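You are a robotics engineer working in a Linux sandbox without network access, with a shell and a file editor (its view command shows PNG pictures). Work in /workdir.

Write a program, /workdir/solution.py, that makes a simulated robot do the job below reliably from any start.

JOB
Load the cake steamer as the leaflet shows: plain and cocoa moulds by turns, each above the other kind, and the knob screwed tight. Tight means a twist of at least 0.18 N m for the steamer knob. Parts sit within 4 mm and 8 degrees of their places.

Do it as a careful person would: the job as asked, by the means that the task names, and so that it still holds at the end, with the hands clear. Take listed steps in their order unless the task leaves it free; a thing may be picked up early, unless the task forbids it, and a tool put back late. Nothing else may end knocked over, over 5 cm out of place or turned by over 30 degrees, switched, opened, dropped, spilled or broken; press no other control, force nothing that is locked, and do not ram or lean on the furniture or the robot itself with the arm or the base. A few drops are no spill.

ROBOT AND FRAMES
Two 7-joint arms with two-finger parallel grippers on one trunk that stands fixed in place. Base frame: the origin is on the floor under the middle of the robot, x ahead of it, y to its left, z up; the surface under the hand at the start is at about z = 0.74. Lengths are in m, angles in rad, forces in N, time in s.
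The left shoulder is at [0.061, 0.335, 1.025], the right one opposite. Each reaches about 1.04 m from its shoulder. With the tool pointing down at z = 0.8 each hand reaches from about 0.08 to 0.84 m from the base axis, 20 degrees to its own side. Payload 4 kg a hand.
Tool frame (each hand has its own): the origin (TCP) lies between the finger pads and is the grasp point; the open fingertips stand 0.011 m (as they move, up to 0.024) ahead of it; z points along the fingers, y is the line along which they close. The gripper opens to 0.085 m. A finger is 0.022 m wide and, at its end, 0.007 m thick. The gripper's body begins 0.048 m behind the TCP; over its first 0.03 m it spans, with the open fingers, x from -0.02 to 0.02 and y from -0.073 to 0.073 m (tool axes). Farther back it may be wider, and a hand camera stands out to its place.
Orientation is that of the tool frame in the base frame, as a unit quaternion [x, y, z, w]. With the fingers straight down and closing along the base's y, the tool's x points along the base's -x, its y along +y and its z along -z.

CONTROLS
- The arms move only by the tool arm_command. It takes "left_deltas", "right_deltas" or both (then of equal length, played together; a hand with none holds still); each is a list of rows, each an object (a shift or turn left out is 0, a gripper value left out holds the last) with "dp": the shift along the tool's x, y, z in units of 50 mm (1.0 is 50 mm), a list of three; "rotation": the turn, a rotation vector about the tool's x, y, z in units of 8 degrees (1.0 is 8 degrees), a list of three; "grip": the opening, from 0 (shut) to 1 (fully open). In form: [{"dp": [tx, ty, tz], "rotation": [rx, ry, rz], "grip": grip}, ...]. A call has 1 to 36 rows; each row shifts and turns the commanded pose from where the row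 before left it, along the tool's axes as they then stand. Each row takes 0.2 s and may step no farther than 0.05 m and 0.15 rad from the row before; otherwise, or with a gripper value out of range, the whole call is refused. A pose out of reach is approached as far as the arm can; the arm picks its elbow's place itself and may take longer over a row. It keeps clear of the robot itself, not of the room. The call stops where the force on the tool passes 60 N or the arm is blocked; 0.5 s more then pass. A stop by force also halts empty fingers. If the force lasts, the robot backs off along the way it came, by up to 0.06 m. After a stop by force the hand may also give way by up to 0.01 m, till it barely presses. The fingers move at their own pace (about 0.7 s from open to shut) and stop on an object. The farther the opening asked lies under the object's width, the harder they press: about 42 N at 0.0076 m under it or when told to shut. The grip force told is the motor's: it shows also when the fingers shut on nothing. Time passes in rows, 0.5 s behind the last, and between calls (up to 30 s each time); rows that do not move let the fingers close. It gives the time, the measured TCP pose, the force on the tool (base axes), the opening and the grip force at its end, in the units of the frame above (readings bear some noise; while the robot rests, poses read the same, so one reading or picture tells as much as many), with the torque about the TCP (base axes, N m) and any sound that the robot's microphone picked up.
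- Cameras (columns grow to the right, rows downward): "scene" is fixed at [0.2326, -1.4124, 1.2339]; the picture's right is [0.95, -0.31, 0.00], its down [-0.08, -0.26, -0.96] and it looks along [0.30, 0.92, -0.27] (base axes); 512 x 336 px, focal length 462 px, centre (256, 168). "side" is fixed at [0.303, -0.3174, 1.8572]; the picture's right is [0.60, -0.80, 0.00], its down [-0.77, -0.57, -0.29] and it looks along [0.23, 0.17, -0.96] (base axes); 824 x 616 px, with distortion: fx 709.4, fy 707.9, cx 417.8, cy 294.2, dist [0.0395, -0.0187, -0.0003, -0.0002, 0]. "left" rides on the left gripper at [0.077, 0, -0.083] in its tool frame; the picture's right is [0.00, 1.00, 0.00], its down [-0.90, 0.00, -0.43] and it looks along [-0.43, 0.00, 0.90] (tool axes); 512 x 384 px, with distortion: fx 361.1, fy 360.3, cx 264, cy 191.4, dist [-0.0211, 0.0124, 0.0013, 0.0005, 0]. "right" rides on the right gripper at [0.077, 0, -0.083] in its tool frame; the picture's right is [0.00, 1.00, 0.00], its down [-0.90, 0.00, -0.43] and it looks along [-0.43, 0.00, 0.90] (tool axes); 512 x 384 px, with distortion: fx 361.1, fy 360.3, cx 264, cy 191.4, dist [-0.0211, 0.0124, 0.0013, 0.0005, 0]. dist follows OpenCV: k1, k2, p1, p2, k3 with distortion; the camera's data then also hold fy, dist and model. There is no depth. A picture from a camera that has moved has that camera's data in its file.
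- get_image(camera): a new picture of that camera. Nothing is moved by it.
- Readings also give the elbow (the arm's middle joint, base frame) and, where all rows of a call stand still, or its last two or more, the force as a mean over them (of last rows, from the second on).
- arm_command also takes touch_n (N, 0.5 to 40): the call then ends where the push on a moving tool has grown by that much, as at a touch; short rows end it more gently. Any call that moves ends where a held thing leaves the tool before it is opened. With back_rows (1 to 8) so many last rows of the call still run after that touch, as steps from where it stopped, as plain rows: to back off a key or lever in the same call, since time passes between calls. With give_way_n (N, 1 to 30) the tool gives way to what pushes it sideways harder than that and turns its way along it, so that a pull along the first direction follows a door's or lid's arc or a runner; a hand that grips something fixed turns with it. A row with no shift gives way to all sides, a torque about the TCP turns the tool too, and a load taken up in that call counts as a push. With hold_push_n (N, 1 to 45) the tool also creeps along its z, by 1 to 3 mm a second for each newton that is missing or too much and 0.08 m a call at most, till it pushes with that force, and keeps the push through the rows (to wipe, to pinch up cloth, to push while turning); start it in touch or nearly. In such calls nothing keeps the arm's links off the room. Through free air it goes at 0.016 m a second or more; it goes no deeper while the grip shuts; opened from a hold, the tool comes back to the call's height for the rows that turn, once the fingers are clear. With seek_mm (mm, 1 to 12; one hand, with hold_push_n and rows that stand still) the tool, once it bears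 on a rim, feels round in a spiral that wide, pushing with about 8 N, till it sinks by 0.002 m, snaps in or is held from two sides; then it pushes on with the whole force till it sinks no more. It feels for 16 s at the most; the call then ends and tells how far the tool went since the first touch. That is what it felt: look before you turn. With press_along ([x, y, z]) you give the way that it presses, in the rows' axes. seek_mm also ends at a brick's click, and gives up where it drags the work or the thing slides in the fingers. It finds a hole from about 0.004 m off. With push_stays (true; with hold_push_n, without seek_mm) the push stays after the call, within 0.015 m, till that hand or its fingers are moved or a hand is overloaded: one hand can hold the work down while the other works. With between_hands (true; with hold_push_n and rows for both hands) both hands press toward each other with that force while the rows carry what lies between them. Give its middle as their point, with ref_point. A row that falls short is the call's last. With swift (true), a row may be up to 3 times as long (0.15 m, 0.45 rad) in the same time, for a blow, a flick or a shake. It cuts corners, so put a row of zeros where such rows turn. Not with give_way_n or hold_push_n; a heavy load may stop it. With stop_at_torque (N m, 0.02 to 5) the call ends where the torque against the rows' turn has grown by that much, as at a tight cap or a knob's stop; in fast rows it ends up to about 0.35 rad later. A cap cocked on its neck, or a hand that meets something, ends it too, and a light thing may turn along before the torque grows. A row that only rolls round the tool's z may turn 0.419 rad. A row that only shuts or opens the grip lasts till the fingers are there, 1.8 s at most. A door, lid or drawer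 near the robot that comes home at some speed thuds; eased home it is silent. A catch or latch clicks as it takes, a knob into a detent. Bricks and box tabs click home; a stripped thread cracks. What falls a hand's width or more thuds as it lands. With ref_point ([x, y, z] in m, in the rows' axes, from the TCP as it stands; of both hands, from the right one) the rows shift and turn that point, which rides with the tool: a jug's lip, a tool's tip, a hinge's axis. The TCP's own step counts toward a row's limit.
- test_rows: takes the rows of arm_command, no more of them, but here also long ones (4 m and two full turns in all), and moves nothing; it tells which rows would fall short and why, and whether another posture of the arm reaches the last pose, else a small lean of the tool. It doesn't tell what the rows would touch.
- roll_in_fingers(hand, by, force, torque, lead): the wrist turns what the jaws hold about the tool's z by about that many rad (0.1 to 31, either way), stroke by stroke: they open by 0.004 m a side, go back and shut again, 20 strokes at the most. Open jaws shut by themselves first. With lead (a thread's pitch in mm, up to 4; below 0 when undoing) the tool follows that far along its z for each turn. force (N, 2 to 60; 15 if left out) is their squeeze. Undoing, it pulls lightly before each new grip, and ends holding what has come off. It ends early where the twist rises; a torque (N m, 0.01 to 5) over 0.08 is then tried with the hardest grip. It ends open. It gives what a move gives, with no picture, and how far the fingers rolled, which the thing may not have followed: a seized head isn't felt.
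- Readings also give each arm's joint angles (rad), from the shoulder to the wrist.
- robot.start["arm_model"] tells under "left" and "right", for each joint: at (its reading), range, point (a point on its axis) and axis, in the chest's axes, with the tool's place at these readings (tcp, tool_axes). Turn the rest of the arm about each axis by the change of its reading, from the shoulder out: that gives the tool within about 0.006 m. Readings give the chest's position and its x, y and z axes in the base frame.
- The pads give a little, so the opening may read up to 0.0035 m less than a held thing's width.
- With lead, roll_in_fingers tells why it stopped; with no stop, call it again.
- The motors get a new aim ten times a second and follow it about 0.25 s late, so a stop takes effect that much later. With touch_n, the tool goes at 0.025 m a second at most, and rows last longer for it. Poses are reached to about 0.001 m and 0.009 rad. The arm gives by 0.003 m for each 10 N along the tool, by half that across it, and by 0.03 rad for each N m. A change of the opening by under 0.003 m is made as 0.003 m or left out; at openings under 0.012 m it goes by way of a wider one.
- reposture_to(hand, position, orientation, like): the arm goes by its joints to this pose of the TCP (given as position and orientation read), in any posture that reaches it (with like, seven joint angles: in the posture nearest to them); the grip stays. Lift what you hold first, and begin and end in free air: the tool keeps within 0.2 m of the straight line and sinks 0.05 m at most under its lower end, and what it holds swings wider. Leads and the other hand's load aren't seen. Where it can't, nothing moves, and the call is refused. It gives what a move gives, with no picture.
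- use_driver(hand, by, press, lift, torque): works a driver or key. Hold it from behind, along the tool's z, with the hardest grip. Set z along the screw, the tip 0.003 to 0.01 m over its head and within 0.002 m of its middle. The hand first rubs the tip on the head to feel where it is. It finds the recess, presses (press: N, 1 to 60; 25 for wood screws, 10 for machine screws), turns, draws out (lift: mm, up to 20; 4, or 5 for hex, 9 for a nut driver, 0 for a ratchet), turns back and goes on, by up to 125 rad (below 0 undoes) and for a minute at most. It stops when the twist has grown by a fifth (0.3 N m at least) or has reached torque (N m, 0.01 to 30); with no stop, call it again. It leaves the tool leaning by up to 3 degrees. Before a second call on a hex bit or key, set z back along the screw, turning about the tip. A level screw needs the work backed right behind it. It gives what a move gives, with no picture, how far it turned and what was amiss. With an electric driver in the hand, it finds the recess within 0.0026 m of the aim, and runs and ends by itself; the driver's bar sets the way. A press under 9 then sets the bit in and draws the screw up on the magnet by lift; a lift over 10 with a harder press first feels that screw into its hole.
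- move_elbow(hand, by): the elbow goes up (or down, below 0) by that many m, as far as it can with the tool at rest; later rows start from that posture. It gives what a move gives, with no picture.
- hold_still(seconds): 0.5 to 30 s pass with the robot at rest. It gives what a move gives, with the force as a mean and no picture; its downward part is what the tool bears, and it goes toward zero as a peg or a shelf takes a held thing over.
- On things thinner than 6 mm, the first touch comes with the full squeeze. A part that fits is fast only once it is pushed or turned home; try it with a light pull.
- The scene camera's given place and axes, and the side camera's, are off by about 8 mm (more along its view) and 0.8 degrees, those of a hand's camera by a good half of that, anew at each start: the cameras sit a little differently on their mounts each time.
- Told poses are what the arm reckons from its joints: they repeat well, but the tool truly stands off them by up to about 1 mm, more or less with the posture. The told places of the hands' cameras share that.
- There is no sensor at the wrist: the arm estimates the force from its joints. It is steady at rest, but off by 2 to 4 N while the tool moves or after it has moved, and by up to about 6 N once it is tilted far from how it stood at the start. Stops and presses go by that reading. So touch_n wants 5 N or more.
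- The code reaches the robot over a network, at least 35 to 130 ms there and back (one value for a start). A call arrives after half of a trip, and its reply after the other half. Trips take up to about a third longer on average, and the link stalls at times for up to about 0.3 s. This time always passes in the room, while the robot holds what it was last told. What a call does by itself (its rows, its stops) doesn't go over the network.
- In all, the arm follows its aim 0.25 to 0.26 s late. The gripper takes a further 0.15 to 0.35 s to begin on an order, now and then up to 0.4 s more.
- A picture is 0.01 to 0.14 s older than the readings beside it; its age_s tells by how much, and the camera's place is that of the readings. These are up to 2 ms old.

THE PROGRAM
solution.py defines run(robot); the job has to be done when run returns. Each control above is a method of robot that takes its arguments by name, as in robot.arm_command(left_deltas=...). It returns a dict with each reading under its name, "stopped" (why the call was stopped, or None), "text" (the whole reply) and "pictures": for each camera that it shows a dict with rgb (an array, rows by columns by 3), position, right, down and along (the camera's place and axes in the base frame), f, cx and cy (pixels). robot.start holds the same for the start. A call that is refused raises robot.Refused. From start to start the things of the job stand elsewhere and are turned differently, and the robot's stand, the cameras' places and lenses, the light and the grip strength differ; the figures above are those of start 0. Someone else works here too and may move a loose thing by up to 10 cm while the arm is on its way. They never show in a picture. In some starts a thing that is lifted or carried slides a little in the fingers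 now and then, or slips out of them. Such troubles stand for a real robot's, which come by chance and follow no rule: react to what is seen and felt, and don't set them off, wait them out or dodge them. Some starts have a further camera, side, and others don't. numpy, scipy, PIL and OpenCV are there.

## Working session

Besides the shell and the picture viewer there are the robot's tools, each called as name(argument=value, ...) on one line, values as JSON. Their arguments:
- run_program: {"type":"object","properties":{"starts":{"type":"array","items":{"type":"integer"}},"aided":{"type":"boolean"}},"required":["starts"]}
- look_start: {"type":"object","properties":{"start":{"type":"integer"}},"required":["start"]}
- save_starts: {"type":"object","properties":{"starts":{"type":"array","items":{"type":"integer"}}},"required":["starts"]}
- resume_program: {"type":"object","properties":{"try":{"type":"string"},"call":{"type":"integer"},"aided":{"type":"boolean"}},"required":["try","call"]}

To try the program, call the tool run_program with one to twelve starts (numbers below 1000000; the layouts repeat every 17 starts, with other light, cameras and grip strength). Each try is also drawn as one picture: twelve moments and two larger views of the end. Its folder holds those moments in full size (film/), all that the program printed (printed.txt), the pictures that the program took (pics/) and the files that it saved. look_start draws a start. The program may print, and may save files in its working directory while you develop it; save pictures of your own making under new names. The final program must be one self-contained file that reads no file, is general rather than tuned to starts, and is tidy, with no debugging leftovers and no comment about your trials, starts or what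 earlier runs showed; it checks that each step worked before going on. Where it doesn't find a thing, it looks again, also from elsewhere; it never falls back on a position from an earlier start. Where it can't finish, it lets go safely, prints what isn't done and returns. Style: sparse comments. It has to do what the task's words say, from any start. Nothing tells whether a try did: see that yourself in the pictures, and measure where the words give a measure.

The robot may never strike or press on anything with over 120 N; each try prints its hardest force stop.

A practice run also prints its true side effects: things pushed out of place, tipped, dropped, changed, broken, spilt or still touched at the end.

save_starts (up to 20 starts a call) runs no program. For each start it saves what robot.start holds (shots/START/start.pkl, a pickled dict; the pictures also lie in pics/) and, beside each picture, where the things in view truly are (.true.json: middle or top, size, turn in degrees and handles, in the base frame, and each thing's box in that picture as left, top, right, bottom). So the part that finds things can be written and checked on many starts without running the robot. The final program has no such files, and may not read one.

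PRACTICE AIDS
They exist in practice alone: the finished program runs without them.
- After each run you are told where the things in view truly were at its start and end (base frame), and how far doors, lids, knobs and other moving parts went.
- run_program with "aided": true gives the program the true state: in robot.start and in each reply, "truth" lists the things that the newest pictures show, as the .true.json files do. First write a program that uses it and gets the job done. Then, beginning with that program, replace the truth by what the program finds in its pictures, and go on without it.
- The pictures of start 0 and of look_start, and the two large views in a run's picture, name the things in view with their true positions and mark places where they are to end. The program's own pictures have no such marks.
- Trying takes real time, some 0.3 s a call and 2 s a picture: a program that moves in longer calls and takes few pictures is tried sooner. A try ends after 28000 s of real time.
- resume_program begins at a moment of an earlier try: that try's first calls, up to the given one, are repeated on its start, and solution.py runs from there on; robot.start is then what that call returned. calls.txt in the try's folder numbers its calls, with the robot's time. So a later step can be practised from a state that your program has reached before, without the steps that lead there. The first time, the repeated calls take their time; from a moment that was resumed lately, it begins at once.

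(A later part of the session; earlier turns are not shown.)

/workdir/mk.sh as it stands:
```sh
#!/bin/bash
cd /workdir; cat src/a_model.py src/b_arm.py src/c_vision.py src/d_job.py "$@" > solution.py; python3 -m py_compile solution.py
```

resume_program(try="032_start221", call=410, aided=true)

```text
start 221: the program ran to its end; ended at 1171 s after 243 calls; force stops 0; side effects: none; picture: runs/033_start221/film.png
truly, at the start (base frame, m): steamer stand middle [0.646, -0.144, 0.834], turned 4.0 degrees; steamer tier middle [0.717, 0.155, 0.753], turned -90.0 degrees; drip cover middle [0.71, -0.498, 0.757], turned 79.0 degrees; spacer tube middle [0.61, 0.08, 0.761], turned 85.0 degrees; spacer tube middle [0.659, -0.353, 0.761], turned 180.0 degrees; grip sleeve middle [0.796, -0.01, 0.754], turned 80.0 degrees; plain batter mould middle [0.542, 0.116, 0.76], turned -164.0 degrees; cocoa batter mould middle [0.55, 0.011, 0.76], turned 135.0 degrees; cocoa batter mould middle [0.65, 0.018, 0.76], turned -90.0 degrees; plain batter mould middle [0.539, 0.212, 0.76], turned -11.0 degrees; cocoa batter mould middle [0.58, -0.349, 0.76], turned 161.0 degrees; plain batter mould middle [0.565, -0.535, 0.76], turned -90.0 degrees; plain batter mould middle [0.565, -0.445, 0.76], turned -90.0 degrees; cocoa batter mould middle [0.413, -0.412, 0.756], turned -82.0 degrees; steamer knob middle [0.777, -0.345, 0.753], turned -90.0 degrees; brown baking tray middle [0.665, -0.44, 0.746], turned -90.0 degrees
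truly, at the end (base frame, m): steamer stand middle [0.647, -0.145, 0.834], turned 4.0 degrees; steamer tier middle [0.647, -0.146, 0.829], turned -86.0 degrees; drip cover middle [0.648, -0.146, 0.885], turned 86.0 degrees; spacer tube middle [0.647, -0.145, 0.803], turned 85.0 degrees; spacer tube middle [0.647, -0.146, 0.855], turned 180.0 degrees; grip sleeve middle [0.647, -0.146, 0.908], turned 80.0 degrees; plain batter mould middle [0.608, -0.112, 0.822], turned -163.0 degrees; cocoa batter mould middle [0.686, -0.179, 0.771], turned 134.0 degrees; cocoa batter mould middle [0.607, -0.111, 0.771], turned -90.0 degrees; plain batter mould middle [0.681, -0.107, 0.771], turned -12.0 degrees; cocoa batter mould middle [0.613, -0.186, 0.822], turned 160.0 degrees; plain batter mould middle [0.688, -0.18, 0.822], turned -53.0 degrees; plain batter mould middle [0.613, -0.186, 0.771], turned -90.0 degrees; cocoa batter mould middle [0.681, -0.105, 0.822], turned -133.0 degrees; steamer knob middle [0.647, -0.145, 0.927], turned 159.0 degrees; checked tea towel middle [0.657, 0.375, 0.762], its own corners [[0.574, 0.446, 0.745], [0.574, 0.314, 0.745], [0.729, 0.306, 0.78], [0.699, 0.446, 0.746]], 21% lying open
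The steamer is loaded; the knob took a twist of about 0.32 N m.
```

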